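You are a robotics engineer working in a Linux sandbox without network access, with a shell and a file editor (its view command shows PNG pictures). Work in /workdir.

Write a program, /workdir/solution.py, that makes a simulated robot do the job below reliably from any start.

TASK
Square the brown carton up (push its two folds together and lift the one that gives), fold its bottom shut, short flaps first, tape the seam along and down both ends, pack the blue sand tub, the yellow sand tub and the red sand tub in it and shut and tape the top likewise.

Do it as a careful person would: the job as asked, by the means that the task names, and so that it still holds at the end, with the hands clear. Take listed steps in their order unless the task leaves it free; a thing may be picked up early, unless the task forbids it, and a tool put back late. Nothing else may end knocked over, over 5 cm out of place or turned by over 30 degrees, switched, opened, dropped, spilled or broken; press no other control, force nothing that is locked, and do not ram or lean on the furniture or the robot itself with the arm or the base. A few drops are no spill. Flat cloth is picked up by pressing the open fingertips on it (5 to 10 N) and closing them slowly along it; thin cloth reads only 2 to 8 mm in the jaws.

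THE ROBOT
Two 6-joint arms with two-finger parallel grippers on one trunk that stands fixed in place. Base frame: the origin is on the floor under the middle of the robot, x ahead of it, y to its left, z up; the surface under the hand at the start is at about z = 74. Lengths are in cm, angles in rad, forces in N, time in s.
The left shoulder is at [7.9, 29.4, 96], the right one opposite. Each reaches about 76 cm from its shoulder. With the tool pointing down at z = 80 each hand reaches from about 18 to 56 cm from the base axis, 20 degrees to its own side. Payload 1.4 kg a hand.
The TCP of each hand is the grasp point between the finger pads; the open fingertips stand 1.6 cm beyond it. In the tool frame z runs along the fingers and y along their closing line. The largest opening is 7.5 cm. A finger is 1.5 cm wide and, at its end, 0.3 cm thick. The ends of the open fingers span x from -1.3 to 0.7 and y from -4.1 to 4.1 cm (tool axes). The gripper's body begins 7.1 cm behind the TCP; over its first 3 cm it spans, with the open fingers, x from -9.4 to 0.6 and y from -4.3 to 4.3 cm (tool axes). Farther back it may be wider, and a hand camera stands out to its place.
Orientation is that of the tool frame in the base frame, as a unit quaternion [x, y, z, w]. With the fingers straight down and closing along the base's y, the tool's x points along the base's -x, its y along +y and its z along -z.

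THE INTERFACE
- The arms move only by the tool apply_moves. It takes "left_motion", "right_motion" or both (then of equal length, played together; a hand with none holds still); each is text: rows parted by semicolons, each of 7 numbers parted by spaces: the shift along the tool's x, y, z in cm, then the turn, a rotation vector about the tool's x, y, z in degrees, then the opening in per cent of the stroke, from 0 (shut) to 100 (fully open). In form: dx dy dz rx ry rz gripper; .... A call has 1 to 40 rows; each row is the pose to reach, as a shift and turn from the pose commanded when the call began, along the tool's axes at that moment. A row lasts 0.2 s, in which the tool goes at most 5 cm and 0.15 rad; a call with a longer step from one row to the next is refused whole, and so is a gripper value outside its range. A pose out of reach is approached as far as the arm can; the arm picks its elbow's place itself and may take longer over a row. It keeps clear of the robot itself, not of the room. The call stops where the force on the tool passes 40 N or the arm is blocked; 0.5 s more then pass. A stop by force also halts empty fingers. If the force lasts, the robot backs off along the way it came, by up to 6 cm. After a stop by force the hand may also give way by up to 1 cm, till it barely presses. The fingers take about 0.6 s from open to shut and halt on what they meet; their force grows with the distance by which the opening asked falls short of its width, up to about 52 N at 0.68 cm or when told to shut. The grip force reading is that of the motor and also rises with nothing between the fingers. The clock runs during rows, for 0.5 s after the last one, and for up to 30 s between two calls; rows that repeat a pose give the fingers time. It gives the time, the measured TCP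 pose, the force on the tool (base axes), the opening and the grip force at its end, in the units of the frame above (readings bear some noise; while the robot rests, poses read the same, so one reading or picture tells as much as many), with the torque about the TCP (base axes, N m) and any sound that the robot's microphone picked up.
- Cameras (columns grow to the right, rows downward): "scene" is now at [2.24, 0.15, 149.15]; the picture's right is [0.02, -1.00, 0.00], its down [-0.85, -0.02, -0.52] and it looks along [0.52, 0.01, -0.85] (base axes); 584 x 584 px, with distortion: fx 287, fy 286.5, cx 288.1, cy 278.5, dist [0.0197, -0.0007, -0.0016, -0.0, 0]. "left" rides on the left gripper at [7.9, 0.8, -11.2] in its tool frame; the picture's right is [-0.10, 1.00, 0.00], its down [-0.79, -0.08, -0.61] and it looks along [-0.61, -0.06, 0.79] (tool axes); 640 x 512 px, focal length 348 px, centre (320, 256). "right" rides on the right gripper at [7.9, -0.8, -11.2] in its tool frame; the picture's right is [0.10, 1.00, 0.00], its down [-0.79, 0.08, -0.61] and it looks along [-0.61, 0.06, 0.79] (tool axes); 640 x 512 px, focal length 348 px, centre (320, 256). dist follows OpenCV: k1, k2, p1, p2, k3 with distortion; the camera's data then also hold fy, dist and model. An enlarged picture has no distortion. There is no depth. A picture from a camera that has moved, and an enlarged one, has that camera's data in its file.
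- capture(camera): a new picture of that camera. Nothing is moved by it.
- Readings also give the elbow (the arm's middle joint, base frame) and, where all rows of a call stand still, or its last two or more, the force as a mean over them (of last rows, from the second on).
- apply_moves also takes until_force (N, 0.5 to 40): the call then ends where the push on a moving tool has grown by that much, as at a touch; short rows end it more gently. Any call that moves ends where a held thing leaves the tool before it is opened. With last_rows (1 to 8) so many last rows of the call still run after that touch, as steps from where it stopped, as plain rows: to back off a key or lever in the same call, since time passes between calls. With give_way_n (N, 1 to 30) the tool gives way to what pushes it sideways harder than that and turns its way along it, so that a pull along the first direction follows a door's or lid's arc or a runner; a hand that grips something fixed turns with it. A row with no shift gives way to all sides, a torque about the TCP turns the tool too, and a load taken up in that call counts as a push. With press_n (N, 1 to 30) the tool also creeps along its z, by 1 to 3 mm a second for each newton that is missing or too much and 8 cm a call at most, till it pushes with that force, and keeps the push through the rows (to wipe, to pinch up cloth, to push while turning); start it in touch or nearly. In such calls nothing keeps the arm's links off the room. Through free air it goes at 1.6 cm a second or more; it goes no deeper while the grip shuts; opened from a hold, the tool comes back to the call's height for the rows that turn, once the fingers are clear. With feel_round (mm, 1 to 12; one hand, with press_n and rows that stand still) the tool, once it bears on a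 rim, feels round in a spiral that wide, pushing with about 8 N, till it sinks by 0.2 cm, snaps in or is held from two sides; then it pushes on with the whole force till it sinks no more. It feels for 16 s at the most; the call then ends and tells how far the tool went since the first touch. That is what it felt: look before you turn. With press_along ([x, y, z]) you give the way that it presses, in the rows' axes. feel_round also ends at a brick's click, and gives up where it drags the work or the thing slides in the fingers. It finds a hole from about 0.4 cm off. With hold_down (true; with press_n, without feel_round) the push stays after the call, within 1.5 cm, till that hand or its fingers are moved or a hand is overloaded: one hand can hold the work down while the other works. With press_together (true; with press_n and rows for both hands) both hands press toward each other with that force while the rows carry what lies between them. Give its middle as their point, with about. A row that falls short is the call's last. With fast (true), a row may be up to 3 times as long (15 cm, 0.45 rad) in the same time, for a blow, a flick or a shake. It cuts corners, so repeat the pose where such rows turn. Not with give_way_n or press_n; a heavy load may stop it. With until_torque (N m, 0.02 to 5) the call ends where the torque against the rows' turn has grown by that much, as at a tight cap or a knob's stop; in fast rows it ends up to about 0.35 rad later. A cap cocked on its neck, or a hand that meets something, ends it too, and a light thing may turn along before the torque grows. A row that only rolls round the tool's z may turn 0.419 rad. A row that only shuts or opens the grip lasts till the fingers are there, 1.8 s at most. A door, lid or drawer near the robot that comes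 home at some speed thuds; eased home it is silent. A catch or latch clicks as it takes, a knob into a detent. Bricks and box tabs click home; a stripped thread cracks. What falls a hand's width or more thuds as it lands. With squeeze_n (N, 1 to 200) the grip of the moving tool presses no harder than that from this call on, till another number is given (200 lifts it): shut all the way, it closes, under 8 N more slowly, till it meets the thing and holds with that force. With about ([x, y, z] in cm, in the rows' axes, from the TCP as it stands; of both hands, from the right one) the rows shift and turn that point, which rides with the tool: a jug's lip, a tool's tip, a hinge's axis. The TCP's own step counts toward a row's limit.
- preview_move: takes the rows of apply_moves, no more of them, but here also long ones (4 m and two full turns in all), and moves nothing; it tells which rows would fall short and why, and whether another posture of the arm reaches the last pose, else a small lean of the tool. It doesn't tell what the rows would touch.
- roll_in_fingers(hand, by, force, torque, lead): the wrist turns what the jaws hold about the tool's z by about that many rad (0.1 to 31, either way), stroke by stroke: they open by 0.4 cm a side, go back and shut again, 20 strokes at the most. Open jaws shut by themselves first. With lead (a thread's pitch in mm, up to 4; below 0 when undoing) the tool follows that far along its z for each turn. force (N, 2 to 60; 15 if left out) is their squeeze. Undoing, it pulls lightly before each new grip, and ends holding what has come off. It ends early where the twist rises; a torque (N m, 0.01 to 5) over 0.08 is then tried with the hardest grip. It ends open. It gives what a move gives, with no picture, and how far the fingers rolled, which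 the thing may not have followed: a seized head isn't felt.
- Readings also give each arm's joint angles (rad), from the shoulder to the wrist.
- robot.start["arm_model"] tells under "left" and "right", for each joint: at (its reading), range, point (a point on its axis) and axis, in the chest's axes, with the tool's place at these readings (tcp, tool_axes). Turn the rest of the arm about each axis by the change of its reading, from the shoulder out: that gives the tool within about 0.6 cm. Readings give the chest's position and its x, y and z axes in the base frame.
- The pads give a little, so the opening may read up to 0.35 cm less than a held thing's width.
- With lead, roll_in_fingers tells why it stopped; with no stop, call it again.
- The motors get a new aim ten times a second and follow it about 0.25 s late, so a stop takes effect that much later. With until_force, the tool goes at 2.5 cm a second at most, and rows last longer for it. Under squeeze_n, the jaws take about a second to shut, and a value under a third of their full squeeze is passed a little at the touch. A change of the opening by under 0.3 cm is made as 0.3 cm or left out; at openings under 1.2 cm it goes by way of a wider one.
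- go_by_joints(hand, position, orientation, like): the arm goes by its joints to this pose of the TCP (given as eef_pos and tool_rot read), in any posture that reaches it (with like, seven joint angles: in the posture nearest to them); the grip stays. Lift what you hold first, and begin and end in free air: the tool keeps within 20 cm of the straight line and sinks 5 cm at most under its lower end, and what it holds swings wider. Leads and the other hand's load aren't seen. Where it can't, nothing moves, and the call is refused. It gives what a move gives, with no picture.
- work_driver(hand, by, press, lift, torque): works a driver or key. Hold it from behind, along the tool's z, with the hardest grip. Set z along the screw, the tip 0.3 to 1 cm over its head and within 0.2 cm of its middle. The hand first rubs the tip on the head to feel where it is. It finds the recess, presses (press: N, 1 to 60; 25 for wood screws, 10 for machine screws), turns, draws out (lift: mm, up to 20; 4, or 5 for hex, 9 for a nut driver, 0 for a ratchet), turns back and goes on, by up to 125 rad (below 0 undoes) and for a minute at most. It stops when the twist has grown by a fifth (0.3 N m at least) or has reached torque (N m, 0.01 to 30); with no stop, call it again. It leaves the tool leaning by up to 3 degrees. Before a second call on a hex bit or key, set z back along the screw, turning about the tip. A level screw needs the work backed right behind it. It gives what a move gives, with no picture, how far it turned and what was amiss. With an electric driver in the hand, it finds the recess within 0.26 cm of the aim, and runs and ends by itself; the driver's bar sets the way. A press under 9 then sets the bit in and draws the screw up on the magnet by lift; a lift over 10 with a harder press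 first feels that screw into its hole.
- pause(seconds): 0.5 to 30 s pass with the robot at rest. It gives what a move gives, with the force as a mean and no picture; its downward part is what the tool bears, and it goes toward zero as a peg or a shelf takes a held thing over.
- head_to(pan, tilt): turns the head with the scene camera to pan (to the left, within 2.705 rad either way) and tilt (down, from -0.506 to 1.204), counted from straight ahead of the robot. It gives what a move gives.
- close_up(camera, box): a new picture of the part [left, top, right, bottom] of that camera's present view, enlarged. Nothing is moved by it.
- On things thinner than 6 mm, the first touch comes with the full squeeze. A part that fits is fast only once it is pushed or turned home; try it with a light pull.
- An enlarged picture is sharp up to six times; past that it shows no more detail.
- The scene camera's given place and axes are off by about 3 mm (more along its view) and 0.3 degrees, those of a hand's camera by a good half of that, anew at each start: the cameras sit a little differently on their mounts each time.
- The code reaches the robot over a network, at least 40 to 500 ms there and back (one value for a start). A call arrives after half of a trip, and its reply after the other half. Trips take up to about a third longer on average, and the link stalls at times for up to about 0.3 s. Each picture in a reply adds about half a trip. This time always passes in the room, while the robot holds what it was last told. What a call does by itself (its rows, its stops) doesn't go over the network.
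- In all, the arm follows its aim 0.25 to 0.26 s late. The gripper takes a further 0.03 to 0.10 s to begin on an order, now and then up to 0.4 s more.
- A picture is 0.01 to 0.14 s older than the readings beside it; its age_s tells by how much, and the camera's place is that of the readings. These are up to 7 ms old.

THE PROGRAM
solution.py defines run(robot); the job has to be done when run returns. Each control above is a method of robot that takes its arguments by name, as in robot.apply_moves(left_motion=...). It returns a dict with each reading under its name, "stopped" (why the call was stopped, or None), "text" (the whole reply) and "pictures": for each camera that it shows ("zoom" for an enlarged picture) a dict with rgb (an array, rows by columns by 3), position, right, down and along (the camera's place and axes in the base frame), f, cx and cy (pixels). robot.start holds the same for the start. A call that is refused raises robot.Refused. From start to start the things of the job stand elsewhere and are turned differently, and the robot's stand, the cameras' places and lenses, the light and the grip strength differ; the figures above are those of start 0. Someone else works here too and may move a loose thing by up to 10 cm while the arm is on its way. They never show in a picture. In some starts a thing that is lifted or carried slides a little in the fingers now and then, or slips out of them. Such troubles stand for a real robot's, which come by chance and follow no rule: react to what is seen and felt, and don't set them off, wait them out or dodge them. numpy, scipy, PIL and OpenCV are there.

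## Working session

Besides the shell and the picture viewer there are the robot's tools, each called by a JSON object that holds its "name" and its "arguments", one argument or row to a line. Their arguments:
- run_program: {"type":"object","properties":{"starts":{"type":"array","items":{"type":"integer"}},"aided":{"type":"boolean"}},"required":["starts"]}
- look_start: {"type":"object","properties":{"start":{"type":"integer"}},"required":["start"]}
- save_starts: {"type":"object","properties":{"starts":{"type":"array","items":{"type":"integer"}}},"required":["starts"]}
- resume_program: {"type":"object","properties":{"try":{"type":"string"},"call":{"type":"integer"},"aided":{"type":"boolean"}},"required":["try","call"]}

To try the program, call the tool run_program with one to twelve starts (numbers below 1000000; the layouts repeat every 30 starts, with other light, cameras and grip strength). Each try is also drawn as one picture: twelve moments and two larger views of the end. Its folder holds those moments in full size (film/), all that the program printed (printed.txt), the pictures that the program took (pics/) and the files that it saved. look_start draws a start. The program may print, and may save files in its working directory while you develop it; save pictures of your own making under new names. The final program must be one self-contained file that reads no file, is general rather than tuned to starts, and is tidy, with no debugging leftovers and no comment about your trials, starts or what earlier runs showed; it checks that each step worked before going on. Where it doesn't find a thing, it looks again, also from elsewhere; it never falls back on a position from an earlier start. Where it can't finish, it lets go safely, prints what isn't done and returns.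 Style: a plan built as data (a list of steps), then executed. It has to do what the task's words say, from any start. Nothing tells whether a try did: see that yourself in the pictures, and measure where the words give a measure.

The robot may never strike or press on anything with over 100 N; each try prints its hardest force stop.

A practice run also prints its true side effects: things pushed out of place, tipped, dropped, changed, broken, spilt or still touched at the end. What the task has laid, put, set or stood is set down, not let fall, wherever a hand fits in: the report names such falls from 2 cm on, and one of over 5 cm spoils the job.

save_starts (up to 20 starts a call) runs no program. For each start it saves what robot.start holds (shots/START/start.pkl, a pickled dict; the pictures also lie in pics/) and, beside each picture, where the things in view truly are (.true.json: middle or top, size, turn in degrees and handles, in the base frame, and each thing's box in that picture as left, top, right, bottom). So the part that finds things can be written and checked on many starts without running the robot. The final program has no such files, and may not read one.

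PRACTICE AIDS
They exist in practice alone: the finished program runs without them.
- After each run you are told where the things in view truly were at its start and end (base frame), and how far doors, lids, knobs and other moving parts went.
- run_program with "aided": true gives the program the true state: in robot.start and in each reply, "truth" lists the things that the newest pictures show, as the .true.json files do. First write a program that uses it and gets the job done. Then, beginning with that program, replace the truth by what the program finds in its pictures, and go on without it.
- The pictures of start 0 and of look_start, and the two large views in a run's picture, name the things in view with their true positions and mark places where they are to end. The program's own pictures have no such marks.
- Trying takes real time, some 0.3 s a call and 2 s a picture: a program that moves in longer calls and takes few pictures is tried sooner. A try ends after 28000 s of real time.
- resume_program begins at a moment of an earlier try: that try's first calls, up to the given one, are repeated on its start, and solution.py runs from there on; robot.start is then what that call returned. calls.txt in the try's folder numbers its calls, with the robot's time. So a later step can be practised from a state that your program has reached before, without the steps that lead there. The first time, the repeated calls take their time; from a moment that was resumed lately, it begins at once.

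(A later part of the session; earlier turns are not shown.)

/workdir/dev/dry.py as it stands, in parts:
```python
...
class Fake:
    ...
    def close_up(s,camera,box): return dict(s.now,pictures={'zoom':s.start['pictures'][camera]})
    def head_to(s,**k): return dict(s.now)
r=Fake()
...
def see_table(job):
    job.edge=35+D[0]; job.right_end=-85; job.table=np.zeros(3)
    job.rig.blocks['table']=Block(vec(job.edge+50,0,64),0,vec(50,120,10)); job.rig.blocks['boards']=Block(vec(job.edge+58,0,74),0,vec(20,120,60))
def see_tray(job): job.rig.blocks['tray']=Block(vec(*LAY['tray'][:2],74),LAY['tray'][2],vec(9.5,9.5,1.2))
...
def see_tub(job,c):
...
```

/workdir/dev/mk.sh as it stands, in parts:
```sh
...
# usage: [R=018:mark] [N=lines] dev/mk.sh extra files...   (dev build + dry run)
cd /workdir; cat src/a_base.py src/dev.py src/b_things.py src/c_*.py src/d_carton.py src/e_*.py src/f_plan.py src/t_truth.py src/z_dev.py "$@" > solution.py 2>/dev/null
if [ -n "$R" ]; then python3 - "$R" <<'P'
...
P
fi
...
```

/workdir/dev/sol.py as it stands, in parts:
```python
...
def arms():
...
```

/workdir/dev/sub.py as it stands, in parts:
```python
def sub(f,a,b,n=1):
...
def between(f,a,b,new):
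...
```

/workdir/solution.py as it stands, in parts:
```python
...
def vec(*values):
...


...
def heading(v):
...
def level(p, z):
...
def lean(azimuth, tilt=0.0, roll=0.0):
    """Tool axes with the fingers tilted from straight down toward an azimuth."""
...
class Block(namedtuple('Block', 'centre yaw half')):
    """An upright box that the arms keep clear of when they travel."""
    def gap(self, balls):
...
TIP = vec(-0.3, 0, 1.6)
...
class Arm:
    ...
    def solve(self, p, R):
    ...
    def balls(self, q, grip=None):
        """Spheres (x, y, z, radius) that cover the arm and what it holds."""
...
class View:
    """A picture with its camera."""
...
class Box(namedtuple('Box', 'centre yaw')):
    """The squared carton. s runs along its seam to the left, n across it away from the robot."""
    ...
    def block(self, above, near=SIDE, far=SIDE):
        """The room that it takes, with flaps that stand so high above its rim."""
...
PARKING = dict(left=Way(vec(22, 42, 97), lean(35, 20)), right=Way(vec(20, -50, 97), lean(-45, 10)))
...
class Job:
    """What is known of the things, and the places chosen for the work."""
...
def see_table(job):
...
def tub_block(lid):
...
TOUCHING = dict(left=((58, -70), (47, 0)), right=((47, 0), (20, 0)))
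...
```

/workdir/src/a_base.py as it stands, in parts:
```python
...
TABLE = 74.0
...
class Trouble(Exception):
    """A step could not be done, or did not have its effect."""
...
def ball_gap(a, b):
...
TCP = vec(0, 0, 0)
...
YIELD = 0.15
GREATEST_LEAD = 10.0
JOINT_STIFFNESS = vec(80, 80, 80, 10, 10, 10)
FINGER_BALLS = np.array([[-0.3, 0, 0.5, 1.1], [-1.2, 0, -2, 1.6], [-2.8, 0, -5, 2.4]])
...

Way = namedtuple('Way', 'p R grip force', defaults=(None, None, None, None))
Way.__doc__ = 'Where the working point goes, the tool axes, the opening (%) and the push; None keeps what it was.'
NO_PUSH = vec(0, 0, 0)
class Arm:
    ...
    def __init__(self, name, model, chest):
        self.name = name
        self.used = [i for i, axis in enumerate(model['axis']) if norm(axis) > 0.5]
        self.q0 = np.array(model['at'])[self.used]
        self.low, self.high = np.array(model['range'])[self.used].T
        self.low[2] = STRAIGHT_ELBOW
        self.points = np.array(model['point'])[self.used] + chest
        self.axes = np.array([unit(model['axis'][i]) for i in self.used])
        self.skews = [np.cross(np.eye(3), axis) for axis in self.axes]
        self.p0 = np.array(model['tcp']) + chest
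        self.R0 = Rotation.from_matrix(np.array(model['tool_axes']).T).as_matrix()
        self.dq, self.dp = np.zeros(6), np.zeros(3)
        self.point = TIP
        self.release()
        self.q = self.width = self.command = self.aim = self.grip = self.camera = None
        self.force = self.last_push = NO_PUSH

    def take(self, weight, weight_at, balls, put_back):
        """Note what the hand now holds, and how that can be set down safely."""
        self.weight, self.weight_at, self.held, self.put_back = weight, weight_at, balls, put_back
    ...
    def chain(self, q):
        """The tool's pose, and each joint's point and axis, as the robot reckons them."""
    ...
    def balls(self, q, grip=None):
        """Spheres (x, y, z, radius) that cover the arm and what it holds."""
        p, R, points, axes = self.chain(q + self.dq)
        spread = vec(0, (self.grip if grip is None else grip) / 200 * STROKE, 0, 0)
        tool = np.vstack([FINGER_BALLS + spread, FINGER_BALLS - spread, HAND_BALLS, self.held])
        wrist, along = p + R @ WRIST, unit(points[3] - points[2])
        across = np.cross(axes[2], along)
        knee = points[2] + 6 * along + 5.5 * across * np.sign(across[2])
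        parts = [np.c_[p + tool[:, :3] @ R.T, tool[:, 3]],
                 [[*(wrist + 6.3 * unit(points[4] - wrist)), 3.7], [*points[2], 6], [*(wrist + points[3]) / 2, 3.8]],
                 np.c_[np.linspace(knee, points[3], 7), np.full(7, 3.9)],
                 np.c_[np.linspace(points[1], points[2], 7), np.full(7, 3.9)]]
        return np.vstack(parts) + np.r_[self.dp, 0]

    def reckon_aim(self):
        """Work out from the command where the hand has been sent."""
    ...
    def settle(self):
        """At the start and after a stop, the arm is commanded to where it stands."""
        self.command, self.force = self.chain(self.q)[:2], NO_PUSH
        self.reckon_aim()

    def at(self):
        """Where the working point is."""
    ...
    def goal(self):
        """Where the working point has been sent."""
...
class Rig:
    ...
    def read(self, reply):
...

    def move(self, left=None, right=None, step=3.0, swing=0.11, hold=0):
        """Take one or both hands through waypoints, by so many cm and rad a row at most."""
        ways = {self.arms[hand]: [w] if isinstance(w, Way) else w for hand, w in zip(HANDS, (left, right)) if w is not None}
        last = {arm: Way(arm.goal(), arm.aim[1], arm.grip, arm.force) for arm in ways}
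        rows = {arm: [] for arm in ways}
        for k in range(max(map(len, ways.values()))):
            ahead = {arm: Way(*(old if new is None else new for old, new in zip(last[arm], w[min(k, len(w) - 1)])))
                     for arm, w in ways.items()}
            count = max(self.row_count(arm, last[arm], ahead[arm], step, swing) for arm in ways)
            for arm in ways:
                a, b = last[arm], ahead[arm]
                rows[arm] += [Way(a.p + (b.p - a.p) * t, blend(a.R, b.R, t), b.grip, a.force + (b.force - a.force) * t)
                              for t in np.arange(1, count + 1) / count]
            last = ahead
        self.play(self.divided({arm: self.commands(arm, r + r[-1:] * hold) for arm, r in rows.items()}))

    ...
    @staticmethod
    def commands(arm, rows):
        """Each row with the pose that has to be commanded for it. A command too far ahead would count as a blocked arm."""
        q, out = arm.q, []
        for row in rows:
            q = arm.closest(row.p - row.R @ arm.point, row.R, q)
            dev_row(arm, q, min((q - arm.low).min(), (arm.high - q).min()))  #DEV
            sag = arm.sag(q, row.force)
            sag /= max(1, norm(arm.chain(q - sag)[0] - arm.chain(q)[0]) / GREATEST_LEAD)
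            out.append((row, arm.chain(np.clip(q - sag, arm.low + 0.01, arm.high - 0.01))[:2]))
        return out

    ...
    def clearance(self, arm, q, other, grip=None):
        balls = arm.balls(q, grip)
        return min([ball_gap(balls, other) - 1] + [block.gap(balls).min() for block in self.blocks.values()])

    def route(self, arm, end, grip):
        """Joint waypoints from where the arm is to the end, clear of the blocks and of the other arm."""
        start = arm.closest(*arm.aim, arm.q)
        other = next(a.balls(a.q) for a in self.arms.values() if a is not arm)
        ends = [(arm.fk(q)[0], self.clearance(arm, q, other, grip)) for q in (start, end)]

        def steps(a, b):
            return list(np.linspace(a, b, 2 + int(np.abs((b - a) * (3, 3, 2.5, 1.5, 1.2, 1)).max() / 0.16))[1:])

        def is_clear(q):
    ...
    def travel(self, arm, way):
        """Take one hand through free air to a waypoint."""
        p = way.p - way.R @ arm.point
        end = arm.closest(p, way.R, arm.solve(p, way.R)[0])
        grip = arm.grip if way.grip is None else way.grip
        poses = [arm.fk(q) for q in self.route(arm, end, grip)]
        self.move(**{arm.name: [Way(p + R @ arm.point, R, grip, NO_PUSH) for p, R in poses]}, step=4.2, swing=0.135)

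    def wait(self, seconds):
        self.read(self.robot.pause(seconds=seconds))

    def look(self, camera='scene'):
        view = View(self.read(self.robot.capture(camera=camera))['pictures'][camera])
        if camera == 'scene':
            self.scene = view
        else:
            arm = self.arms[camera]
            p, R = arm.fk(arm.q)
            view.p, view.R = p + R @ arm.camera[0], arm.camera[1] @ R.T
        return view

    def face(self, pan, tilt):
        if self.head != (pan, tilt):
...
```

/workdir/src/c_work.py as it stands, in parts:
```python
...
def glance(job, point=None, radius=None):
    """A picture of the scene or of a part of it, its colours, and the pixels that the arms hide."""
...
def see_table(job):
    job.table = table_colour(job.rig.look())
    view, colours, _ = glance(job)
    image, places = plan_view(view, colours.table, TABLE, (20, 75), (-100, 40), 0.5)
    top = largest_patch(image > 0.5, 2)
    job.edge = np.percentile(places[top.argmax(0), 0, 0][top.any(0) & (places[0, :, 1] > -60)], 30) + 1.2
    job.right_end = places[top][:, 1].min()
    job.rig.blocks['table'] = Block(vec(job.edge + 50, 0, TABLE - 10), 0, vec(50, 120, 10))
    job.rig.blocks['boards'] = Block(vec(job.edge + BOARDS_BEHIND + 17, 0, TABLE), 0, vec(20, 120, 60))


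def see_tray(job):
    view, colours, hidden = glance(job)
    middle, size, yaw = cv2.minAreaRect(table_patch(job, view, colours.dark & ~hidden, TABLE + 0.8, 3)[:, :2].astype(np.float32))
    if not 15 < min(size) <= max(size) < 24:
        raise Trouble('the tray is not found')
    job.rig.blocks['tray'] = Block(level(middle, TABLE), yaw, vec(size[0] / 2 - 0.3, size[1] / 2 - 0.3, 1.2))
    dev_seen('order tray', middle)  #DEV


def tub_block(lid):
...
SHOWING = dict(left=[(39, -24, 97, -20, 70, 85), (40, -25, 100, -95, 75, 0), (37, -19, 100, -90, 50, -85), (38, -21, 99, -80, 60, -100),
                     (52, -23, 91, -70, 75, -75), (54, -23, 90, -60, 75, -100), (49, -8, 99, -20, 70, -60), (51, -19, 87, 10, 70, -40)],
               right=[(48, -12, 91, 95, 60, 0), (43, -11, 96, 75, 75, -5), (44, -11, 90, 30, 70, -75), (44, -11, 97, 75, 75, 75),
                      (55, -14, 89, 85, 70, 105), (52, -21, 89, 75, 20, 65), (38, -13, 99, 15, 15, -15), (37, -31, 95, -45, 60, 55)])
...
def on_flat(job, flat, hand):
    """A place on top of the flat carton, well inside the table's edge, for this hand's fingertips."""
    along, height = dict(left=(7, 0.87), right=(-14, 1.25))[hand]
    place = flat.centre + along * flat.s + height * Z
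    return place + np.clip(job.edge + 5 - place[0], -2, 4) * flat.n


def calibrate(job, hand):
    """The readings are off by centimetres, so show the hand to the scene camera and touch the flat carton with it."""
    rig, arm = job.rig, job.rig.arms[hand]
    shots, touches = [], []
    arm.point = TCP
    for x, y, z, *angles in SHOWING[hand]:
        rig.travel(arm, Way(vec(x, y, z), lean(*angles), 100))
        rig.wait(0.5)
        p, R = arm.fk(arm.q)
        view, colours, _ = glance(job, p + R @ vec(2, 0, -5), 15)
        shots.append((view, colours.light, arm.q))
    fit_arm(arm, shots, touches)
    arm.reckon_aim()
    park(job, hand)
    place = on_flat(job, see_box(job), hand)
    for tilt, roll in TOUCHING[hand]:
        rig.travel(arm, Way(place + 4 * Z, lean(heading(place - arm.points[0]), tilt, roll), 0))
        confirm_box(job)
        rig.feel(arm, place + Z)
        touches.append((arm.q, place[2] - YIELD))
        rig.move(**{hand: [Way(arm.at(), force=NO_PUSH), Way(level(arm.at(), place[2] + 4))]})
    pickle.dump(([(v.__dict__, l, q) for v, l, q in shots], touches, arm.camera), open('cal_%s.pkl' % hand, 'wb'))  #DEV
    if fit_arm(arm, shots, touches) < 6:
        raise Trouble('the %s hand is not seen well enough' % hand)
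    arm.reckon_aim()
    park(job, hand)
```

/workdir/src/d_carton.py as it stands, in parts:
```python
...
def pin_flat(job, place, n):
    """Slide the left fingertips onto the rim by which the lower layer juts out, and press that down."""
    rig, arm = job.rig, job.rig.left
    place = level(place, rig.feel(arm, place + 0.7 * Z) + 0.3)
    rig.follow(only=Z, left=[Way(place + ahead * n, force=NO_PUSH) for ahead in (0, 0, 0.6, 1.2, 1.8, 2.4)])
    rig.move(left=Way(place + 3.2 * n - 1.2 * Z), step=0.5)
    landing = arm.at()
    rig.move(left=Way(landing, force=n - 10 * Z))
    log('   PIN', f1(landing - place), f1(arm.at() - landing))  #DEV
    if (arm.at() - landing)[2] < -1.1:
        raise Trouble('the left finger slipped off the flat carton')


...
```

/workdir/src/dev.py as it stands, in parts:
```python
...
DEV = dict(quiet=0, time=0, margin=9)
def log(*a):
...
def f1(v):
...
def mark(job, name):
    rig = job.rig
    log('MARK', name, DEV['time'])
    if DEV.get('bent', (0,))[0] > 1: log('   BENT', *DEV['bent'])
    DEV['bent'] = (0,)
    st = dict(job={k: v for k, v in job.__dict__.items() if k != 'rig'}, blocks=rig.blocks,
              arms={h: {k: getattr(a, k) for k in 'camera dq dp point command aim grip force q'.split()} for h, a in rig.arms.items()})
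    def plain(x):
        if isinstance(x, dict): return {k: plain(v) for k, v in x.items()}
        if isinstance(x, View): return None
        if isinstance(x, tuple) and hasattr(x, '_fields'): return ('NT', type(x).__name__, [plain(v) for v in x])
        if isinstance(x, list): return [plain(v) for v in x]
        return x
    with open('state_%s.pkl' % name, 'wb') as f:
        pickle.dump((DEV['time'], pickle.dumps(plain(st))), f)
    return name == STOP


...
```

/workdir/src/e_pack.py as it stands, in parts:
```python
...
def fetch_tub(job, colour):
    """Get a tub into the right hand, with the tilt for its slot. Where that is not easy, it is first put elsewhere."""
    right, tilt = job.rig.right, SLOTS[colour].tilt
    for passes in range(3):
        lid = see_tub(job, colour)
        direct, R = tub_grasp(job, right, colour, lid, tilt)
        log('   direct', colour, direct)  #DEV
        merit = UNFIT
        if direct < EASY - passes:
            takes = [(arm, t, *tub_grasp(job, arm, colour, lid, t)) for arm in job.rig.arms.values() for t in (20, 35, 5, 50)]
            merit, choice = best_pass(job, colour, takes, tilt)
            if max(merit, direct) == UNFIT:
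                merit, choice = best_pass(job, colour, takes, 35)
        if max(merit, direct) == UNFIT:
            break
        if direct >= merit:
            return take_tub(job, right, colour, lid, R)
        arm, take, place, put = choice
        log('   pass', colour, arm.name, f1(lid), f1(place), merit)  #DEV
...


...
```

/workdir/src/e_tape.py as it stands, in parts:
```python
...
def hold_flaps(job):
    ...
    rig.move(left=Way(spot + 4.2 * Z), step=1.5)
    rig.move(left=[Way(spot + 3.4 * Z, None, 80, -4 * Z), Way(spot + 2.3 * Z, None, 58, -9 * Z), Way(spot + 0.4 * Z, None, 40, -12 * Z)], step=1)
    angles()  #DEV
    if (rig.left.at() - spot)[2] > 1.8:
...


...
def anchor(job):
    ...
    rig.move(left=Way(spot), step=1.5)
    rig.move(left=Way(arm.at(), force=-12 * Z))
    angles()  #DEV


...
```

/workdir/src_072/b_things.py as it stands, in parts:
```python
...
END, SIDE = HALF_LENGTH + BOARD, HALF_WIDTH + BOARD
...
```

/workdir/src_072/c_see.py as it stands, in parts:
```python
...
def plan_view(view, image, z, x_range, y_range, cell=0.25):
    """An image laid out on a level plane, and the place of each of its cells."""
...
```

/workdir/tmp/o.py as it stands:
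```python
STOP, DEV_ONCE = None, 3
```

```bash
cd /workdir
cat > tmp/e.py <<'E'
from sub import *
sub('a_base.py','GREATEST_LEAD = 10.0\n','LEAD, FIRM_LEAD = 6.5, 10.0\n')
sub('a_base.py','''        self.force = self.last_push = NO_PUSH

    def take''','''        self.force = self.last_push = NO_PUSH
        self.adrift = False

    def take''')
sub('a_base.py','''        """At the start and after a stop, the arm is commanded to where it stands."""
        self.command, self.force = self.chain(self.q)[:2], NO_PUSH
''','''        """At the start and after a stop, the arm is commanded to where it stood, which is about where it stands."""
        self.command, self.force, self.adrift = self.chain(self.q)[:2], NO_PUSH, True
''')
sub('a_base.py','''step=3.0, swing=0.11, hold=0):
        """Take one or both hands through waypoints, by so many cm and rad a row at most."""''','''step=3.0, swing=0.11, hold=0, lead=LEAD):
        """Take one or both hands through waypoints, by so many cm and rad a row at most.

        A command that stays far ahead of its hand counts as a blocked arm, so a push may lead the hand by so many cm only.
        """''')
sub('a_base.py','self.commands(arm, r + r[-1:] * hold)','self.commands(arm, r + r[-1:] * hold, lead)')
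sub('a_base.py','''    def commands(arm, rows):
        """Each row with the pose that has to be commanded for it. A command too far ahead would count as a blocked arm."""''','''    def commands(arm, rows, lead):
        """Each row with the pose that has to be commanded for it."""''')
sub('a_base.py','/ GREATEST_LEAD)','/ lead)')
sub('a_base.py','''step=4.2, swing=0.135)
''','''step=4.2, swing=0.135)
        if arm.adrift:
            self.renew_command(arm)

    def renew_command(self, arm):
        """Rows only shift the last command. A move by joints sets it outright, so that it is known exactly again."""
        p, R = arm.command
        try:
            reply = self.robot.go_by_joints(hand=arm.name, position=p.tolist(), orientation=Rotation.from_matrix(R).as_quat().tolist(),
                                            like=np.insert(arm.q, 2, 0).tolist())
        except self.robot.Refused:
            log('   RENEW refused')  #DEV
            return
        arm.adrift = bool(self.read(reply)['stopped'])
        log('   RENEW', arm.name, f1(arm.at() - arm.goal()), reply['stopped'] or '')  #DEV
''')
sub('d_carton.py','rig.move(left=Way(landing, force=n - 10 * Z))','rig.move(left=Way(landing, force=n - 10 * Z), lead=FIRM_LEAD)')
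sub('e_tape.py','''    rig.move(left=[Way(spot + 3.4 * Z, None, 80, -4 * Z), Way(spot + 2.3 * Z, None, 58, -9 * Z), Way(spot + 0.4 * Z, None, 40, -12 * Z)], step=1)
''','''    rig.move(left=[Way(spot + height * Z, None, grip, -push * Z) for height, grip, push in ((3.4, 80, 4), (2.3, 58, 9), (0.4, 40, 12))],
             step=1, lead=FIRM_LEAD)
''')
sub('e_tape.py','rig.move(left=Way(arm.at(), force=-12 * Z))','rig.move(left=Way(arm.at(), force=-12 * Z), lead=FIRM_LEAD)')
between('c_work.py','''    view, colours, _ = glance(job)
    image, places = plan_view(view, colours.table''','''    job.rig.blocks['table']''','''    view, colours, hidden = glance(job)
    image, places = plan_view(view, colours.table & ~hidden, TABLE, (22, 75), (-100, 40), 0.5)
    top = ndimage.binary_opening(image > 0.5, iterations=2)
    if top.mean() < 0.1:
        raise Trouble('the table is not found')
    job.edge = np.percentile(places[top.argmax(0), 0, 0][top.any(0) & (places[0, :, 1] > -60)], 30) + 1.2
    job.right_end = places[top & (places[..., 0] > job.edge + 15)][:, 1].min()
''')
sub('e_pack.py','''    try:
        see_tub(job, colour)
    except Trouble:
        return True
    return False
''','''    try:
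        offset = see_tub(job, colour) - box.centre
    except Trouble:
        return True
    if abs(offset @ box.s) < END and abs(offset @ box.n) < SIDE:
        del job.rig.blocks[colour]
    return colour not in job.rig.blocks
''')
E
cat dev/sub.py; PYTHONPATH=dev ./py tmp/e.py; sed -n '/^def see_table/,/^def see_tray/p' src/c_work.py
python3 - <<'E'
import re
s=open('/workdir/dev/dry.py').read()
s=s.replace("    def head_to(s,**k)","    def go_by_joints(s,**k): return dict(s.now)\n    def head_to(s,**k)")
open('/workdir/dev/dry.py','w').write(s)
s=open('/workdir/src/dev.py').read()
s=s.replace("'camera dq dp point command aim grip force q'","'camera dq dp point command aim grip force q adrift'")
open('/workdir/src/dev.py','w').write(s)
E
dev/mk.sh tmp/o.py
```

```text
def sub(f,a,b,n=1):
    f='/workdir/src/'+f; s=open(f).read(); assert s.count(a)>=1,(f,a); open(f,'w').write(s.replace(a,b) if n==0 else s.replace(a,b,n))
def between(f,a,b,new):
    f='/workdir/src/'+f; s=open(f).read(); i=s.index(a); j=s.index(b,i) if b else len(s); open(f,'w').write(s[:i]+new+s[j:])
def see_table(job):
    job.table = table_colour(job.rig.look())
    view, colours, hidden = glance(job)
    image, places = plan_view(view, colours.table & ~hidden, TABLE, (22, 75), (-100, 40), 0.5)
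    top = ndimage.binary_opening(image > 0.5, iterations=2)
    if top.mean() < 0.1:
        raise Trouble('the table is not found')
    job.edge = np.percentile(places[top.argmax(0), 0, 0][top.any(0) & (places[0, :, 1] > -60)], 30) + 1.2
    job.right_end = places[top & (places[..., 0] > job.edge + 15)][:, 1].min()
    job.rig.blocks['table'] = Block(vec(job.edge + 50, 0, TABLE - 10), 0, vec(50, 120, 10))
    job.rig.blocks['boards'] = Block(vec(job.edge + BOARDS_BEHIND + 17, 0, TABLE), 0, vec(20, 120, 60))


def see_tray(job):
The carton is packed and taped.
DRY OK arms gap 1.7 time 897 cpu 24.5
```

```bash
cd /workdir && cat > tmp/g17.py <<'E'
import sys,json,numpy as np,cv2,glob,pickle
g={'__name__':'lib'}; exec(open('/workdir/solution.py').read(),g); globals().update({k:v for k,v in g.items() if k!='__name__'})
def load(p):
    d=json.load(open(p+'.json')); d['rgb']=cv2.imread(p+'.png')[...,::-1].copy(); return View(d)
LAY=pickle.load(open('/workdir/dev/layouts.pkl','rb'))
class R:
    start=pickle.load(open('/workdir/shots/28/start.pkl','rb'))
job=Job(R); rig=job.rig
for h,a in rig.arms.items(): a.q=a.solve(PARKING[h].p-PARKING[h].R@TIP,PARKING[h].R)[0]
done=set()
for D in sorted(glob.glob('/workdir/runs/0[67]*_start*/pics/006_scene.png'))[::-1]:
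    k=int(D.split('start')[1].split('/')[0]); v=load(D[:-4])
    if k in done or abs(v.R[2][1]+.2)>.03: continue
    done.add(k); rig.look=lambda:v; see_table(job); print(k,LAY[k]['d'],job.edge,job.right_end)
for name,al,lo in (('old',7,-2),('new',8,-4),('new',7,-4)):
  out=[]
  for k in range(30):
    L=LAY[k]; job.edge=35+L['d'][0]; flat=Box(vec(*L['flat'][:2],74),L['flat'][2]+180); arm=rig.left; arm.point=TIP
    p=flat.centre+al*flat.s+.87*Z; p=p+np.clip(job.edge+5-p[0],lo,4)*flat.n
    bl=[tub_block(level(t,78.6)) for t in L['tubs'].values()]+[Block(vec(*L['tray'][:2],74),L['tray'][2],vec(9.5,9.5,1.2))]
    r=[]
    for t,ro in TOUCHING['left']:
        Rr=lean(heading(p-arm.points[0]),t,ro); q,m=arm.solve(p-Rr@TIP,Rr); q2,m2=arm.solve(p+4*Z-Rr@TIP,Rr)
        r+=[min(q[2],q2[2]),min(b.gap(arm.balls(q,0)).min() for b in bl)]
    out.append(r)
  out=np.array(out); print(name,al,lo,'q3',np.sort(out[:,0])[:4].round(2),np.sort(out[:,2])[:4].round(2),'gap',np.sort(out[:,1])[:5].round(1),np.argsort(out[:,1])[:5],np.sort(out[:,3])[:4].round(1))
E
./py tmp/g17.py
```

```text
5 [-5, 10] 30.2 -75.5
23 [-5, -10] 29.2 -96.0
2 [5, 0] 39.7 -85.5
17 [5, -5] 40.2 -91.0
6 [0, 0] 36.2 -87.0
28 [0, 0] 34.7 -87.0
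old 7 -2 q3 [1.4  1.41 1.61 1.64] [1.03 1.03 1.31 1.34] gap [-0.9 -0.8 -0.7 -0.6 -0.4] [16 17 14 26  2] [1.7 2.4 3.3 3.5]
new 8 -4 q3 [1.54 1.55 1.74 1.76] [1.21 1.22 1.47 1.49] gap [-0.8  0.1  0.3  0.5  0.8] [ 2 16 17 14 26] [1.4 2.9 3.9 3.9]
new 7 -4 q3 [1.49 1.5  1.7  1.72] [1.15 1.17 1.42 1.44] gap [-0.4 -0.   0.2  0.4  0.7] [ 2 16 17 14 26] [1.9 3.7 3.8 4.8]
```

```bash
cd /workdir && cat > tmp/e.py <<'E'
from sub import *
sub('c_work.py','place[0], -2, 4)','place[0], -4, 4)')
sub('c_work.py','''    arm.point = TCP
    for x, y, z, *angles in SHOWING''','''    arm.point, arm.dq, arm.dp = TCP, np.zeros(6), np.zeros(3)
    arm.reckon_aim()
    for x, y, z, *angles in SHOWING''')
E
PYTHONPATH=dev ./py tmp/e.py; dev/mk.sh tmp/o.py; grep -n -B12 -A6 "TROUBLE" runs/078_start23/log.txt | cut -c1-250
```

```text
The carton is packed and taped.
DRY OK arms gap 1.7 time 897 cpu 23.4
449-   direct yellow 0.44982485293752755
450-   pass yellow right (53.8 -2.1 78.6) (36.7 0.0 78.2) 0.5522706120614747
451-t862 r (53.8 -2.1 83.6) e(-0.3 -0.2 0.2) w7.5 
452-   HAND yellow (0.2 -0.1 0.0)
453-t864 r (54.0 -2.2 77.6) e(-0.0 0.0 0.4) w7.5 
454-t866 r (54.0 -2.2 77.6) e(-0.0 0.0 0.4) w5.1 
455-t867 r (54.0 -2.2 83.6) e(-0.1 -0.1 -0.5) w5.1 
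456-t871 r (36.7 -0.0 82.2) e(-0.0 -0.2 -0.1) w5.1 
457-t872 r (36.7 0.0 76.9) e(0.5 0.1 0.7) w5.1 
458-t874 r (36.7 0.0 76.9) e(0.1 -0.1 0.1) w7.5 
459-t875 r (36.7 0.0 83.2) e(0.0 -0.2 -0.3) w7.5 
460-t879 r (21.6 -49.7 96.5) e(-3.2 29.1 -12.6) w7.5  right hand out of reach, approached as far as the arm can: row 18 (row 18: the arm would meet the robot's body; short by 0.8 cm and 0.035 rad)
461:TROUBLE a move was stopped: out of reach [('pack', 1756), ('fetch_tub', 1746), ('park', 969), ('travel', 471), ('move', 340), ('play', 417)]
462-   BENT 0
463-   ANG Bbf=90 Btf=-11 Bw=93 fbf=90 ftf=-8 lbf=90 ltf=0 lw=87 rbf=90 rtf=-0 rw=87 [54.5, -22.3, 79.2] -84.0 90
464-t885 r (20.0 -50.0 97.0) e(-0.1 -0.1 -0.4) w7.5 
465-   BOX upright (45.9 -23.4 96.2 92.9 -12.0 -8.0 0.0 0.0) misfit 0.04 err (-1.0 0.0 0.1) yaw 0.2 skew 87
466-   ANG Bbf=90 Btf=-11 Bw=93 fbf=90 ftf=-8 lbf=90 ltf=0 lw=87 rbf=90 rtf=-0 rw=87 [54.5, -22.3, 79.2] -84.0 90
467-   PACKED yellow 0.0
```

```bash
cd /workdir && cat > tmp/e.py <<'E'
from sub import *
sub('a_base.py','''Way = namedtuple(''','''UPPER_ARM = 7
BODY = Block(vec(0, 0, 75), 0, vec(11, 36, 22)), Block(vec(0, 0, 125), 0, vec(9, 9, 30))

Way = namedtuple(''')
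sub('a_base.py','np.c_[np.linspace(points[1], points[2], 7), np.full(7, 3.9)]]','np.c_[np.linspace(points[1], points[2], UPPER_ARM), np.full(UPPER_ARM, 3.9)]]')
sub('a_base.py','''        return min([ball_gap(balls, other) - 1] + [block.gap(balls).min() for block in self.blocks.values()])
''','''        return min(ball_gap(balls, other) - 1, *(block.gap(balls).min() for block in self.blocks.values()),
                   *(block.gap(balls[:-UPPER_ARM]).min() for block in BODY))
''')
sub('a_base.py','"""Joint waypoints from where the arm is to the end, clear of the blocks and of the other arm."""','"""Joint waypoints from where the arm is to the end, clear of the blocks and of the robot itself."""')
E
PYTHONPATH=dev ./py tmp/e.py; dev/mk.sh tmp/o.py; grep -n -A2 "^UPPER_ARM" -B3 solution.py | cut -c1-150
```

```text
The carton is packed and taped.
DRY OK arms gap 1.7 time 900 cpu 22.3
111-HAND_BALLS = np.array([[x, y, -8.8, 2.6] for x in (-7.2, -4.4, -1.6) for y in (-2.6, 2.6)]
112-                      + [[-4.4, 0, -12.5, 3.4], [*WRIST, 3.6], [2, 0, -12.5, 1.2], [5, 0, -12.5, 1.2], [8.2, 0, -12, 1.9]])
113-
114:UPPER_ARM = 7
115-BODY = Block(vec(0, 0, 75), 0, vec(11, 36, 22)), Block(vec(0, 0, 125), 0, vec(9, 9, 30))
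116-
```

{"name": "run_program", "arguments": {
  "starts": [17,5,8,25,27,14],
  "aided": true
}}

```text
start 17: the program ran to its end; ended at 690 s after 276 calls; force stops 0; side effects: none; picture: runs/080_start17/film.png
truly, at the start (base frame, cm): blue sand tub middle [49.8, 7.0, 76.5], turned -88.0 degrees; brown carton inside top [49.9, -22.3, 81.8], turned -105.0 degrees; yellow sand tub middle [55.7, -0.9, 76.5], turned -51.0 degrees; red sand tub middle [58.8, 8.5, 76.5], turned -81.0 degrees; brown carton left bottom flap middle [47.0, -17.9, 74.8], turned to 0.0 degrees (shut 90.0, open 0.0); brown carton front bottom flap middle [45.7, -21.2, 74.2], turned to 0.0 degrees (shut 90.0, open 0.0); brown carton back bottom flap middle [41.7, -35.6, 75.1], turned to 0.0 degrees (shut 90.0, open 0.0); brown carton left wall middle [55.2, -20.1, 74.8], turned to 2.0 degrees (shut 90.0, open 0.0); brown carton back wall middle [50.3, -38.0, 75.1], turned to 178.0 degrees (shut 90.0, open 0.0); folded yellow t-shirt middle [56.8, 30.8, 77.1], turned -89.0 degrees; folded yellow t-shirt middle [57.9, 30.1, 75.0], turned -91.0 degrees; order tray middle [55.2, 4.0, 74.6], turned -69.0 degrees; brown carton left top flap middle [63.3, -22.3, 74.8], turned to 0.0 degrees (shut 90.0, open 0.0); brown carton front top flap middle [62.8, -25.8, 74.2], turned to 0.0 degrees (shut 90.0, open 0.0)
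truly, at the end (base frame, cm): brown carton middle [42.7, -22.1, 86.6], turned -81.0 degrees; blue sand tub middle [49.9, 7.7, 76.5], turned -90.0 degrees; yellow sand tub middle [55.7, -0.2, 76.5], turned -52.0 degrees; red sand tub middle [59.0, 9.0, 76.5], turned -83.0 degrees; brown carton front bottom flap middle [45.3, -21.7, 94.4], turned to 44.8 degrees (shut 90.0, open 0.0); brown carton right wall middle [52.0, -32.2, 86.6], turned to 88.3 degrees (shut 90.0, open 0.0); brown carton right bottom flap middle [51.5, -28.4, 91.3], turned to 90.7 degrees (shut 90.0, open 0.0); brown carton front top flap middle [42.7, -22.1, 77.8], turned to 0.2 degrees (shut 90.0, open 0.0); folded yellow t-shirt middle [56.8, 30.8, 77.1], turned -89.0 degrees; brown carton right top flap middle [52.0, -32.2, 78.2], turned to 0.1 degrees (shut 90.0, open 0.0); folded yellow t-shirt middle [57.9, 30.1, 75.0], turned -91.0 degrees
truly, parts that move: brown carton left bottom flap turns from 90 (shut) to 0 (open) degrees: 0 at the start, -1.1 to 140.2 on the way, 88 at the end; brown carton front bottom flap turns from 90 (shut) to 0 (open) degrees: 0 at the start, -34.9 to 79.1 on the way, 44.8 at the end; brown carton back bottom flap turns from 90 (shut) to 0 (open) degrees: 0 at the start, -20.9 to 79.4 on the way, 46 at the end; brown carton left wall turns from 90 (shut) to 0 (open) degrees: 2 at the start, 2 to 135 on the way, 88.3 at the end; brown carton back wall turns from 90 (shut) to 0 (open) degrees: 178 at the start, 45 to 178 on the way, 91.7 at the end; brown carton left top flap turns from 90 (shut) to 0 (open) degrees: 0 at the start, 0 to 0 on the way, 0 at the end; brown carton front top flap turns from 90 (shut) to 0 (open) degrees: 0 at the start, -1.2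 to 4.6 on the way, 0.2 at the end; brown carton right bottom flap turns from 90 (shut) to 0 (open) degrees: -0 at the start, -0 to 150 on the way, 90.7 at the end
Trouble with "square the carton": the flat carton slid from under the left finger.
Trouble with "lay the gun ready for the bottom": the tape gun has been moved.
Trouble with "lay the gun ready for the bottom": the tape gun has been moved.

start 5: the program ran to its end; ended at 1469 s after 728 calls; force stops 0; side effects: none; picture: runs/080_start5/film.png
truly, at the start (base frame, cm): brown carton middle [42.8, -6.4, 74.2], turned -90.0 degrees; blue sand tub middle [47.8, 23.9, 76.5], turned -122.0 degrees; brown carton inside top [38.3, -6.4, 81.8], turned -90.0 degrees; yellow sand tub middle [48.4, 14.1, 76.5], turned -85.0 degrees; red sand tub middle [56.2, 20.2, 76.5], turned -116.0 degrees; brown carton left bottom flap middle [34.3, -2.9, 74.8], turned to 0.0 degrees (shut 90.0, open 0.0); brown carton front bottom flap middle [33.9, -6.4, 74.2], turned to 0.0 degrees (shut 90.0, open 0.0); brown carton back bottom flap middle [34.0, -21.4, 75.1], turned to 0.0 degrees (shut 90.0, open 0.0); brown carton left wall middle [42.8, -2.9, 74.8], turned to 2.0 degrees (shut 90.0, open 0.0); brown carton back wall middle [42.9, -21.4, 75.1], turned to 178.0 degrees (shut 90.0, open 0.0); brown carton left top flap middle [51.3, -2.8, 74.8], turned to 0.0 degrees (shut 90.0, open 0.0); brown carton front top flap middle [51.7, -6.3, 74.2], turned to 0.0 degrees (shut 90.0, open 0.0); order tray middle [50.6, 18.4, 74.6], turned -104.0 degrees; brown carton back top flap middle [51.7, -21.3, 75.1], turned to 0.0 degrees (shut 90.0, open 0.0); folded yellow t-shirt middle [46.8, 45.8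, 77.1], turned -89.0 degrees; folded yellow t-shirt middle [47.9, 45.1, 75.0], turned -91.0 degrees
truly, at the end (base frame, cm): brown carton middle [53.6, -8.4, 79.2], turned -51.0 degrees; red sand tub middle [51.1, -18.6, 76.8], turned 176.0 degrees; folded yellow t-shirt middle [46.8, 45.8, 77.1], turned -89.0 degrees; folded yellow t-shirt middle [47.9, 45.1, 75.0], turned -91.0 degrees; tea towel middle [47.7, -63.9, 76.1], its own corners [[36.5, -64.5, 74.1], [45.6, -68.7, 74.1], [60.5, -66.2, 74.1], [46.2, -66.6, 79.9]], 20% lying open; order tray middle [51.9, 21.8, 74.6], turned -111.0 degrees; brown carton back wall middle [41.8, -18.3, 79.2], turned to 91.1 degrees (shut 90.0, open 0.0); brown carton back top flap middle [44.8, -15.9, 84.3], turned to 90.2 degrees (shut 90.0, open 0.0)
truly, parts that move: brown carton left bottom flap turns from 90 (shut) to 0 (open) degrees: 0 at the start, 0 to 144.9 on the way, 89.7 at the end; brown carton front bottom flap turns from 90 (shut) to 0 (open) degrees: 0 at the start, -35 to 90.3 on the way, 90 at the end; brown carton back bottom flap turns from 90 (shut) to 0 (open) degrees: 0 at the start, -19.8 to 90.4 on the way, 90 at the end; brown carton left wall turns from 90 (shut) to 0 (open) degrees: 2 at the start, 2 to 135 on the way, 88.9 at the end; brown carton back wall turns from 90 (shut) to 0 (open) degrees: 178 at the start, 45 to 178 on the way, 91.1 at the end; brown carton left top flap turns from 90 (shut) to 0 (open) degrees: 0 at the start, 0 to 127.7 on the way, 89.9 at the end; brown carton front top flap turns from 90 (shut) to 0 (open) degrees: 0 at the start, -20.4 to 90.3 on the way, 90.2 at the end; brown carton back top flap turns from 90 (shut) to 0 (open) degrees: 0 at the start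, -34.4 to 90.3 on the way, 90.2 at the end
Trouble with "stand the carton bottom up": a move was stopped: out of reach.
The carton is packed and taped.

start 8: the program ran to its end; ended at 1388 s after 613 calls; force stops 0; side effects: none; picture: runs/080_start8/film.png
truly, at the start (base frame, cm): blue sand tub middle [51.2, 20.7, 76.5], turned -102.0 degrees; brown carton inside top [48.2, -12.2, 81.8], turned -88.0 degrees; yellow sand tub middle [55.1, 11.7, 76.5], turned -65.0 degrees; red sand tub middle [60.4, 20.0, 76.5], turned -95.0 degrees; brown carton left bottom flap middle [44.0, -8.9, 74.8], turned to 0.0 degrees (shut 90.0, open 0.0); brown carton front bottom flap middle [43.8, -12.4, 74.2], turned to 0.0 degrees (shut 90.0, open 0.0); brown carton back bottom flap middle [44.4, -27.4, 75.1], turned to 0.0 degrees (shut 90.0, open 0.0); brown carton left wall middle [52.5, -8.5, 74.8], turned to 2.0 degrees (shut 90.0, open 0.0); folded yellow t-shirt middle [56.8, 40.8, 77.1], turned -89.0 degrees; brown carton back wall middle [53.2, -27.0, 75.1], turned to 178.0 degrees (shut 90.0, open 0.0); folded yellow t-shirt middle [57.9, 40.1, 75.0], turned -91.0 degrees; brown carton left top flap middle [61.0, -8.2, 74.8], turned to 0.0 degrees (shut 90.0, open 0.0); brown carton front top flap middle [61.5, -11.7, 74.2], turned to 0.0 degrees (shut 90.0, open 0.0); brown carton back top flap middle [62.1, -26.7, 75.1], turned to 0.0 degrees (shut 90.0, open 0.0)
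truly, at the end (base frame, cm): brown carton middle [56.5, -16.8, 79.2], turned -50.0 degrees; red sand tub middle [54.3, -27.3, 76.8], turned -151.0 degrees; brown carton back wall middle [44.9, -27.0, 79.2], turned to 91.2 degrees (shut 90.0, open 0.0); brown carton back top flap middle [47.8, -24.5, 84.3], turned to 90.2 degrees (shut 90.0, open 0.0); folded yellow t-shirt middle [56.8, 40.8, 77.1], turned -89.0 degrees; folded yellow t-shirt middle [57.9, 40.1, 75.0], turned -91.0 degrees; brown carton right top flap middle [55.4, -27.6, 83.9], turned to 89.9 degrees (shut 90.0, open 0.0); brown carton left top flap middle [46.0, -16.2, 83.9], turned to 89.9 degrees (shut 90.0, open 0.0)
truly, parts that move: brown carton left bottom flap turns from 90 (shut) to 0 (open) degrees: 0 at the start, 0 to 144.8 on the way, 89.7 at the end; brown carton front bottom flap turns from 90 (shut) to 0 (open) degrees: 0 at the start, -35.3 to 90.3 on the way, 89.9 at the end; brown carton back bottom flap turns from 90 (shut) to 0 (open) degrees: 0 at the start, -20.4 to 90.3 on the way, 90 at the end; brown carton left wall turns from 90 (shut) to 0 (open) degrees: 2 at the start, 2 to 135 on the way, 88.8 at the end; brown carton back wall turns from 90 (shut) to 0 (open) degrees: 178 at the start, 45 to 178 on the way, 91.2 at the end; brown carton left top flap turns from 90 (shut) to 0 (open) degrees: 0 at the start, 0 to 127.1 on the way, 89.9 at the end; brown carton front top flap turns from 90 (shut) to 0 (open) degrees: 0 at the start, -23.5 to 90.3 on the way, 90.2 at the end; brown carton back top flap turns from 90 (shut) to 0 (open) degrees: 0 at the start, -34.1 to 90.3 on the way, 90.2 at the end
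The carton is packed and taped.

start 25: the program ran to its end; ended at 423 s after 212 calls; force stops 0; side effects: none; picture: runs/080_start25/film.png
truly, at the start (base frame, cm): brown carton middle [46.5, -6.0, 74.2], turned -90.0 degrees; blue sand tub middle [44.5, 23.7, 76.5], turned -109.0 degrees; brown carton inside top [42.0, -6.0, 81.8], turned -90.0 degrees; yellow sand tub middle [47.3, 14.3, 76.5], turned -71.0 degrees; red sand tub middle [53.5, 22.0, 76.5], turned -102.0 degrees; brown carton front bottom flap middle [37.6, -6.0, 74.2], turned to 0.0 degrees (shut 90.0, open 0.0); brown carton left bottom flap middle [38.0, -2.5, 74.8], turned to 0.0 degrees (shut 90.0, open 0.0); brown carton back bottom flap middle [37.6, -21.0, 75.1], turned to 0.0 degrees (shut 90.0, open 0.0); brown carton left wall middle [46.5, -2.5, 74.8], turned to 2.0 degrees (shut 90.0, open 0.0); order tray middle [48.5, 19.0, 74.6], turned -90.0 degrees; brown carton back wall middle [46.5, -21.0, 75.1], turned to 178.0 degrees (shut 90.0, open 0.0); brown carton left top flap middle [55.0, -2.5, 74.8], turned to 0.0 degrees (shut 90.0, open 0.0); brown carton front top flap middle [55.4, -6.0, 74.2], turned to 0.0 degrees (shut 90.0, open 0.0); brown carton back top flap middle [55.4, -21.0, 75.1], turned to 0.0 degrees (shut 90.0, open 0.0); folded yellow t-shirt middle [46.8, 45.8, 77.1], turned -89.0 degrees; folded yellow t-shirt middle [47.9, 45.1, 75.0], turned -91.0 degrees
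truly, at the end (base frame, cm): brown carton middle [53.1, -8.5, 74.2], turned -92.0 degrees; blue sand tub middle [44.5, 23.7, 76.5], turned -109.0 degrees; brown carton inside top [48.6, -8.4, 81.8], turned -92.0 degrees; yellow sand tub middle [47.3, 14.3, 76.5], turned -71.0 degrees; red sand tub middle [53.5, 22.0, 76.5], turned -102.0 degrees; folded yellow t-shirt middle [46.8, 45.8, 77.1], turned -89.0 degrees; folded yellow t-shirt middle [47.9, 45.1, 75.0], turned -91.0 degrees; tea towel middle [47.7, -63.9, 76.1], its own corners [[36.5, -64.5, 74.1], [45.6, -68.7, 74.1], [60.5, -66.2, 74.1], [46.2, -66.6, 79.9]], 20% lying open; brown carton right bottom flap middle [44.0, -26.8, 74.4], turned to 0.0 degrees (shut 90.0, open 0.0); red tape gun middle [51.7, -44.4, 76.9], turned -2.0 degrees; order tray middle [48.5, 19.0, 74.6], turned -90.0 degrees; brown carton back bottom flap middle [43.7, -23.2, 75.1], turned to 0.4 degrees (shut 90.0, open 0.0)
truly, parts that move: brown carton front bottom flap turns from 90 (shut) to 0 (open) degrees: 0 at the start, -0.1 to 0.1 on the way, -0 at the end; brown carton left bottom flap turns from 90 (shut) to 0 (open) degrees: 0 at the start, 0 to 0.4 on the way, 0.2 at the end; brown carton back bottom flap turns from 90 (shut) to 0 (open) degrees: 0 at the start, 0 to 0.4 on the way, 0.4 at the end; brown carton left wall turns from 90 (shut) to 0 (open) degrees: 2 at the start, 2 to 2 on the way, 2 at the end; brown carton back wall turns from 90 (shut) to 0 (open) degrees: 178 at the start, 178 to 178 on the way, 178 at the end; brown carton left top flap turns from 90 (shut) to 0 (open) degrees: 0 at the start, 0 to 0 on the way, 0 at the end; brown carton front top flap turns from 90 (shut) to 0 (open) degrees: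 0 at the start, 0 to 0 on the way, 0 at the end; brown carton back top flap turns from 90 (shut) to 0 (open) degrees: 0 at the start, 0 to 0 on the way, 0 at the end
Trouble with "square the carton": the flat carton slid from under the left finger.
Trouble with "square the carton": the flat carton slid from under the left finger.
Trouble with "square the carton": the flat carton slid from under the left finger.

start 27: the program ran to its end; ended at 1303 s after 629 calls; force stops 0; side effects: none; picture: runs/080_start27/film.png
truly, at the start (base frame, cm): brown carton middle [51.5, -7.3, 74.2], turned -89.0 degrees; blue sand tub middle [50.7, 25.7, 76.5], turned -129.0 degrees; brown carton inside top [47.0, -7.4, 81.8], turned -89.0 degrees; yellow sand tub middle [50.0, 15.9, 76.5], turned -92.0 degrees; red sand tub middle [58.5, 21.0, 76.5], turned -123.0 degrees; order tray middle [52.8, 19.9, 74.6], turned -111.0 degrees; brown carton front bottom flap middle [42.6, -7.5, 74.2], turned to 0.0 degrees (shut 90.0, open 0.0); brown carton left bottom flap middle [42.9, -4.0, 74.8], turned to 0.0 degrees (shut 90.0, open 0.0); brown carton back bottom flap middle [42.9, -22.5, 75.1], turned to 0.0 degrees (shut 90.0, open 0.0); brown carton left wall middle [51.4, -3.8, 74.8], turned to 2.0 degrees (shut 90.0, open 0.0); brown carton back wall middle [51.8, -22.3, 75.1], turned to 178.0 degrees (shut 90.0, open 0.0); folded yellow t-shirt middle [51.8, 45.8, 77.1], turned -89.0 degrees; folded yellow t-shirt middle [52.9, 45.1, 75.0], turned -91.0 degrees; brown carton left top flap middle [59.9, -3.6, 74.8], turned to 0.0 degrees (shut 90.0, open 0.0); brown carton front top flap middle [60.3, -7.1, 74.2], turned to 0.0 degrees (shut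 90.0, open 0.0); brown carton back top flap middle [60.7, -22.1, 75.1], turned to 0.0 degrees (shut 90.0, open 0.0)
truly, at the end (base frame, cm): brown carton middle [53.3, -11.4, 79.2], turned -50.0 degrees; red sand tub middle [50.9, -21.8, 76.8], turned -127.0 degrees; folded yellow t-shirt middle [51.8, 45.8, 77.1], turned -89.0 degrees; folded yellow t-shirt middle [52.9, 45.1, 75.0], turned -91.0 degrees; brown carton back wall middle [41.7, -21.5, 79.2], turned to 91.0 degrees (shut 90.0, open 0.0); brown carton back top flap middle [44.6, -19.0, 84.3], turned to 90.1 degrees (shut 90.0, open 0.0); tea towel middle [52.7, -63.8, 75.9], its own corners [[41.3, -64.6, 74.1], [50.6, -68.7, 74.1], [65.7, -66.2, 74.1], [51.7, -66.1, 79.6]], 20% lying open; order tray middle [52.8, 19.9, 74.6], turned -111.0 degrees; brown carton right top flap middle [52.2, -22.1, 83.9], turned to 90.0 degrees (shut 90.0, open 0.0)
truly, parts that move: brown carton front bottom flap turns from 90 (shut) to 0 (open) degrees: 0 at the start, -35 to 90.3 on the way, 89.9 at the end; brown carton left bottom flap turns from 90 (shut) to 0 (open) degrees: 0 at the start, 0 to 145.5 on the way, 89.7 at the end; brown carton back bottom flap turns from 90 (shut) to 0 (open) degrees: 0 at the start, -19.9 to 90.3 on the way, 90 at the end; brown carton left wall turns from 90 (shut) to 0 (open) degrees: 2 at the start, 2 to 135 on the way, 89 at the end; brown carton back wall turns from 90 (shut) to 0 (open) degrees: 178 at the start, 45 to 178 on the way, 91 at the end; brown carton left top flap turns from 90 (shut) to 0 (open) degrees: 0 at the start, 0 to 123.2 on the way, 90 at the end; brown carton front top flap turns from 90 (shut) to 0 (open) degrees: 0 at the start, -22 to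 90.3 on the way, 90.3 at the end; brown carton back top flap turns from 90 (shut) to 0 (open) degrees: 0 at the start, -34 to 90.3 on the way, 90.1 at the end
Trouble with "pack the blue tub": the blue tub has been moved.
The carton is packed and taped.

start 14: the program ran to its end; ended at 707 s after 363 calls; force stops 0; side effects: none; picture: runs/080_start14/film.png
truly, at the start (base frame, cm): blue sand tub middle [49.5, 3.7, 76.5], turned -109.0 degrees; brown carton inside top [47.0, -26.0, 81.8], turned -90.0 degrees; yellow sand tub middle [52.3, -5.7, 76.5], turned -71.0 degrees; red sand tub middle [58.5, 2.0, 76.5], turned -102.0 degrees; brown carton front bottom flap middle [42.6, -26.0, 74.2], turned to 0.0 degrees (shut 90.0, open 0.0); brown carton back bottom flap middle [42.6, -41.0, 75.1], turned to 0.0 degrees (shut 90.0, open 0.0); brown carton left bottom flap middle [43.0, -22.5, 74.8], turned to 0.0 degrees (shut 90.0, open 0.0); brown carton back wall middle [51.5, -41.0, 75.1], turned to 178.0 degrees (shut 90.0, open 0.0); brown carton left wall middle [51.5, -22.5, 74.8], turned to 2.0 degrees (shut 90.0, open 0.0); folded yellow t-shirt middle [51.8, 25.8, 77.1], turned -89.0 degrees; brown carton front top flap middle [60.4, -26.0, 74.2], turned to 0.0 degrees (shut 90.0, open 0.0); brown carton left top flap middle [60.0, -22.5, 74.8], turned to 0.0 degrees (shut 90.0, open 0.0); brown carton back top flap middle [60.4, -41.0, 75.1], turned to 0.0 degrees (shut 90.0, open 0.0); folded yellow t-shirt middle [52.9, 25.1, 75.0], turned -91.0 degrees; order tray middle [53.5, -1.0, 74.6], turned -90.0 degrees; red tape gun middle [56.0, -64.0, 76.9], turned 5.0 degrees
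truly, at the end (base frame, cm): brown carton middle [41.8, -29.4, 86.6], turned -48.0 degrees; blue sand tub middle [49.5, 3.7, 76.5], turned -109.0 degrees; yellow sand tub middle [53.2, -4.3, 76.5], turned -73.0 degrees; red sand tub middle [58.5, 2.0, 76.5], turned -102.0 degrees; brown carton front bottom flap middle [44.1, -27.4, 94.1], turned to 51.3 degrees (shut 90.0, open 0.0); brown carton front top flap middle [41.9, -29.3, 77.8], turned to 0.6 degrees (shut 90.0, open 0.0); brown carton left bottom flap middle [42.7, -19.1, 91.4], turned to 88.8 degrees (shut 90.0, open 0.0); brown carton right bottom flap middle [52.8, -29.8, 91.3], turned to 90.3 degrees (shut 90.0, open 0.0); red tape gun middle [53.2, -50.3, 76.9], turned 49.0 degrees; brown carton left wall middle [40.3, -16.1, 86.6], turned to 87.4 degrees (shut 90.0, open 0.0); folded yellow t-shirt middle [51.8, 25.8, 77.1], turned -89.0 degrees; brown carton right wall middle [55.3, -32.7, 86.6], turned to 87.4 degrees (shut 90.0, open 0.0); brown carton back bottom flap middle [51.5, -21.5, 94.1], turned to 51.4 degrees (shut 90.0, open 0.0); folded yellow t-shirt middle [52.9, 25.1, 75.0], turned -91.0 degrees; brown carton left top flap middle [40.3, -16.2, 78.2], turned to 0.4 degrees (shut 90.0, open 0.0); brown carton right top flap middle [55.2, -32.8, 78.2], turned to -0.0 degrees (shut 90.0, open 0.0)
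truly, parts that move: brown carton front bottom flap turns from 90 (shut) to 0 (open) degrees: 0 at the start, -34.9 to 79.3 on the way, 51.3 at the end; brown carton back bottom flap turns from 90 (shut) to 0 (open) degrees: 0 at the start, -20.5 to 80.4 on the way, 51.4 at the end; brown carton left bottom flap turns from 90 (shut) to 0 (open) degrees: 0 at the start, 0 to 145 on the way, 88.8 at the end; brown carton back wall turns from 90 (shut) to 0 (open) degrees: 178 at the start, 45 to 178 on the way, 92.6 at the end; brown carton left wall turns from 90 (shut) to 0 (open) degrees: 2 at the start, 2 to 135 on the way, 87.4 at the end; brown carton front top flap turns from 90 (shut) to 0 (open) degrees: 0 at the start, -1.7 to 4.7 on the way, 0.6 at the end; brown carton left top flap turns from 90 (shut) to 0 (open) degrees: 0 at the start, 0 to 0.5 on the way, 0.4 at the end; brown carton back top flap turns from 90 (shut) to 0 (open) degrees: 0 at the start, 0 to 5.8 on the way, 1.4 at the end
Trouble with "tape the bottom": a move was stopped: stopped in row 11 (left hand): the arm was blocked (hand on something outside); the commanded pose is now the measured one.
Trouble with "tape the bottom": a move was stopped: stopped in row 11 (left hand): the arm was blocked (hand on something outside); the commanded pose is now the measured one.
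Trouble with "tape the bottom": a move was stopped: stopped in row 11 (left hand): the arm was blocked (hand on something outside); the commanded pose is now the measured one.
```

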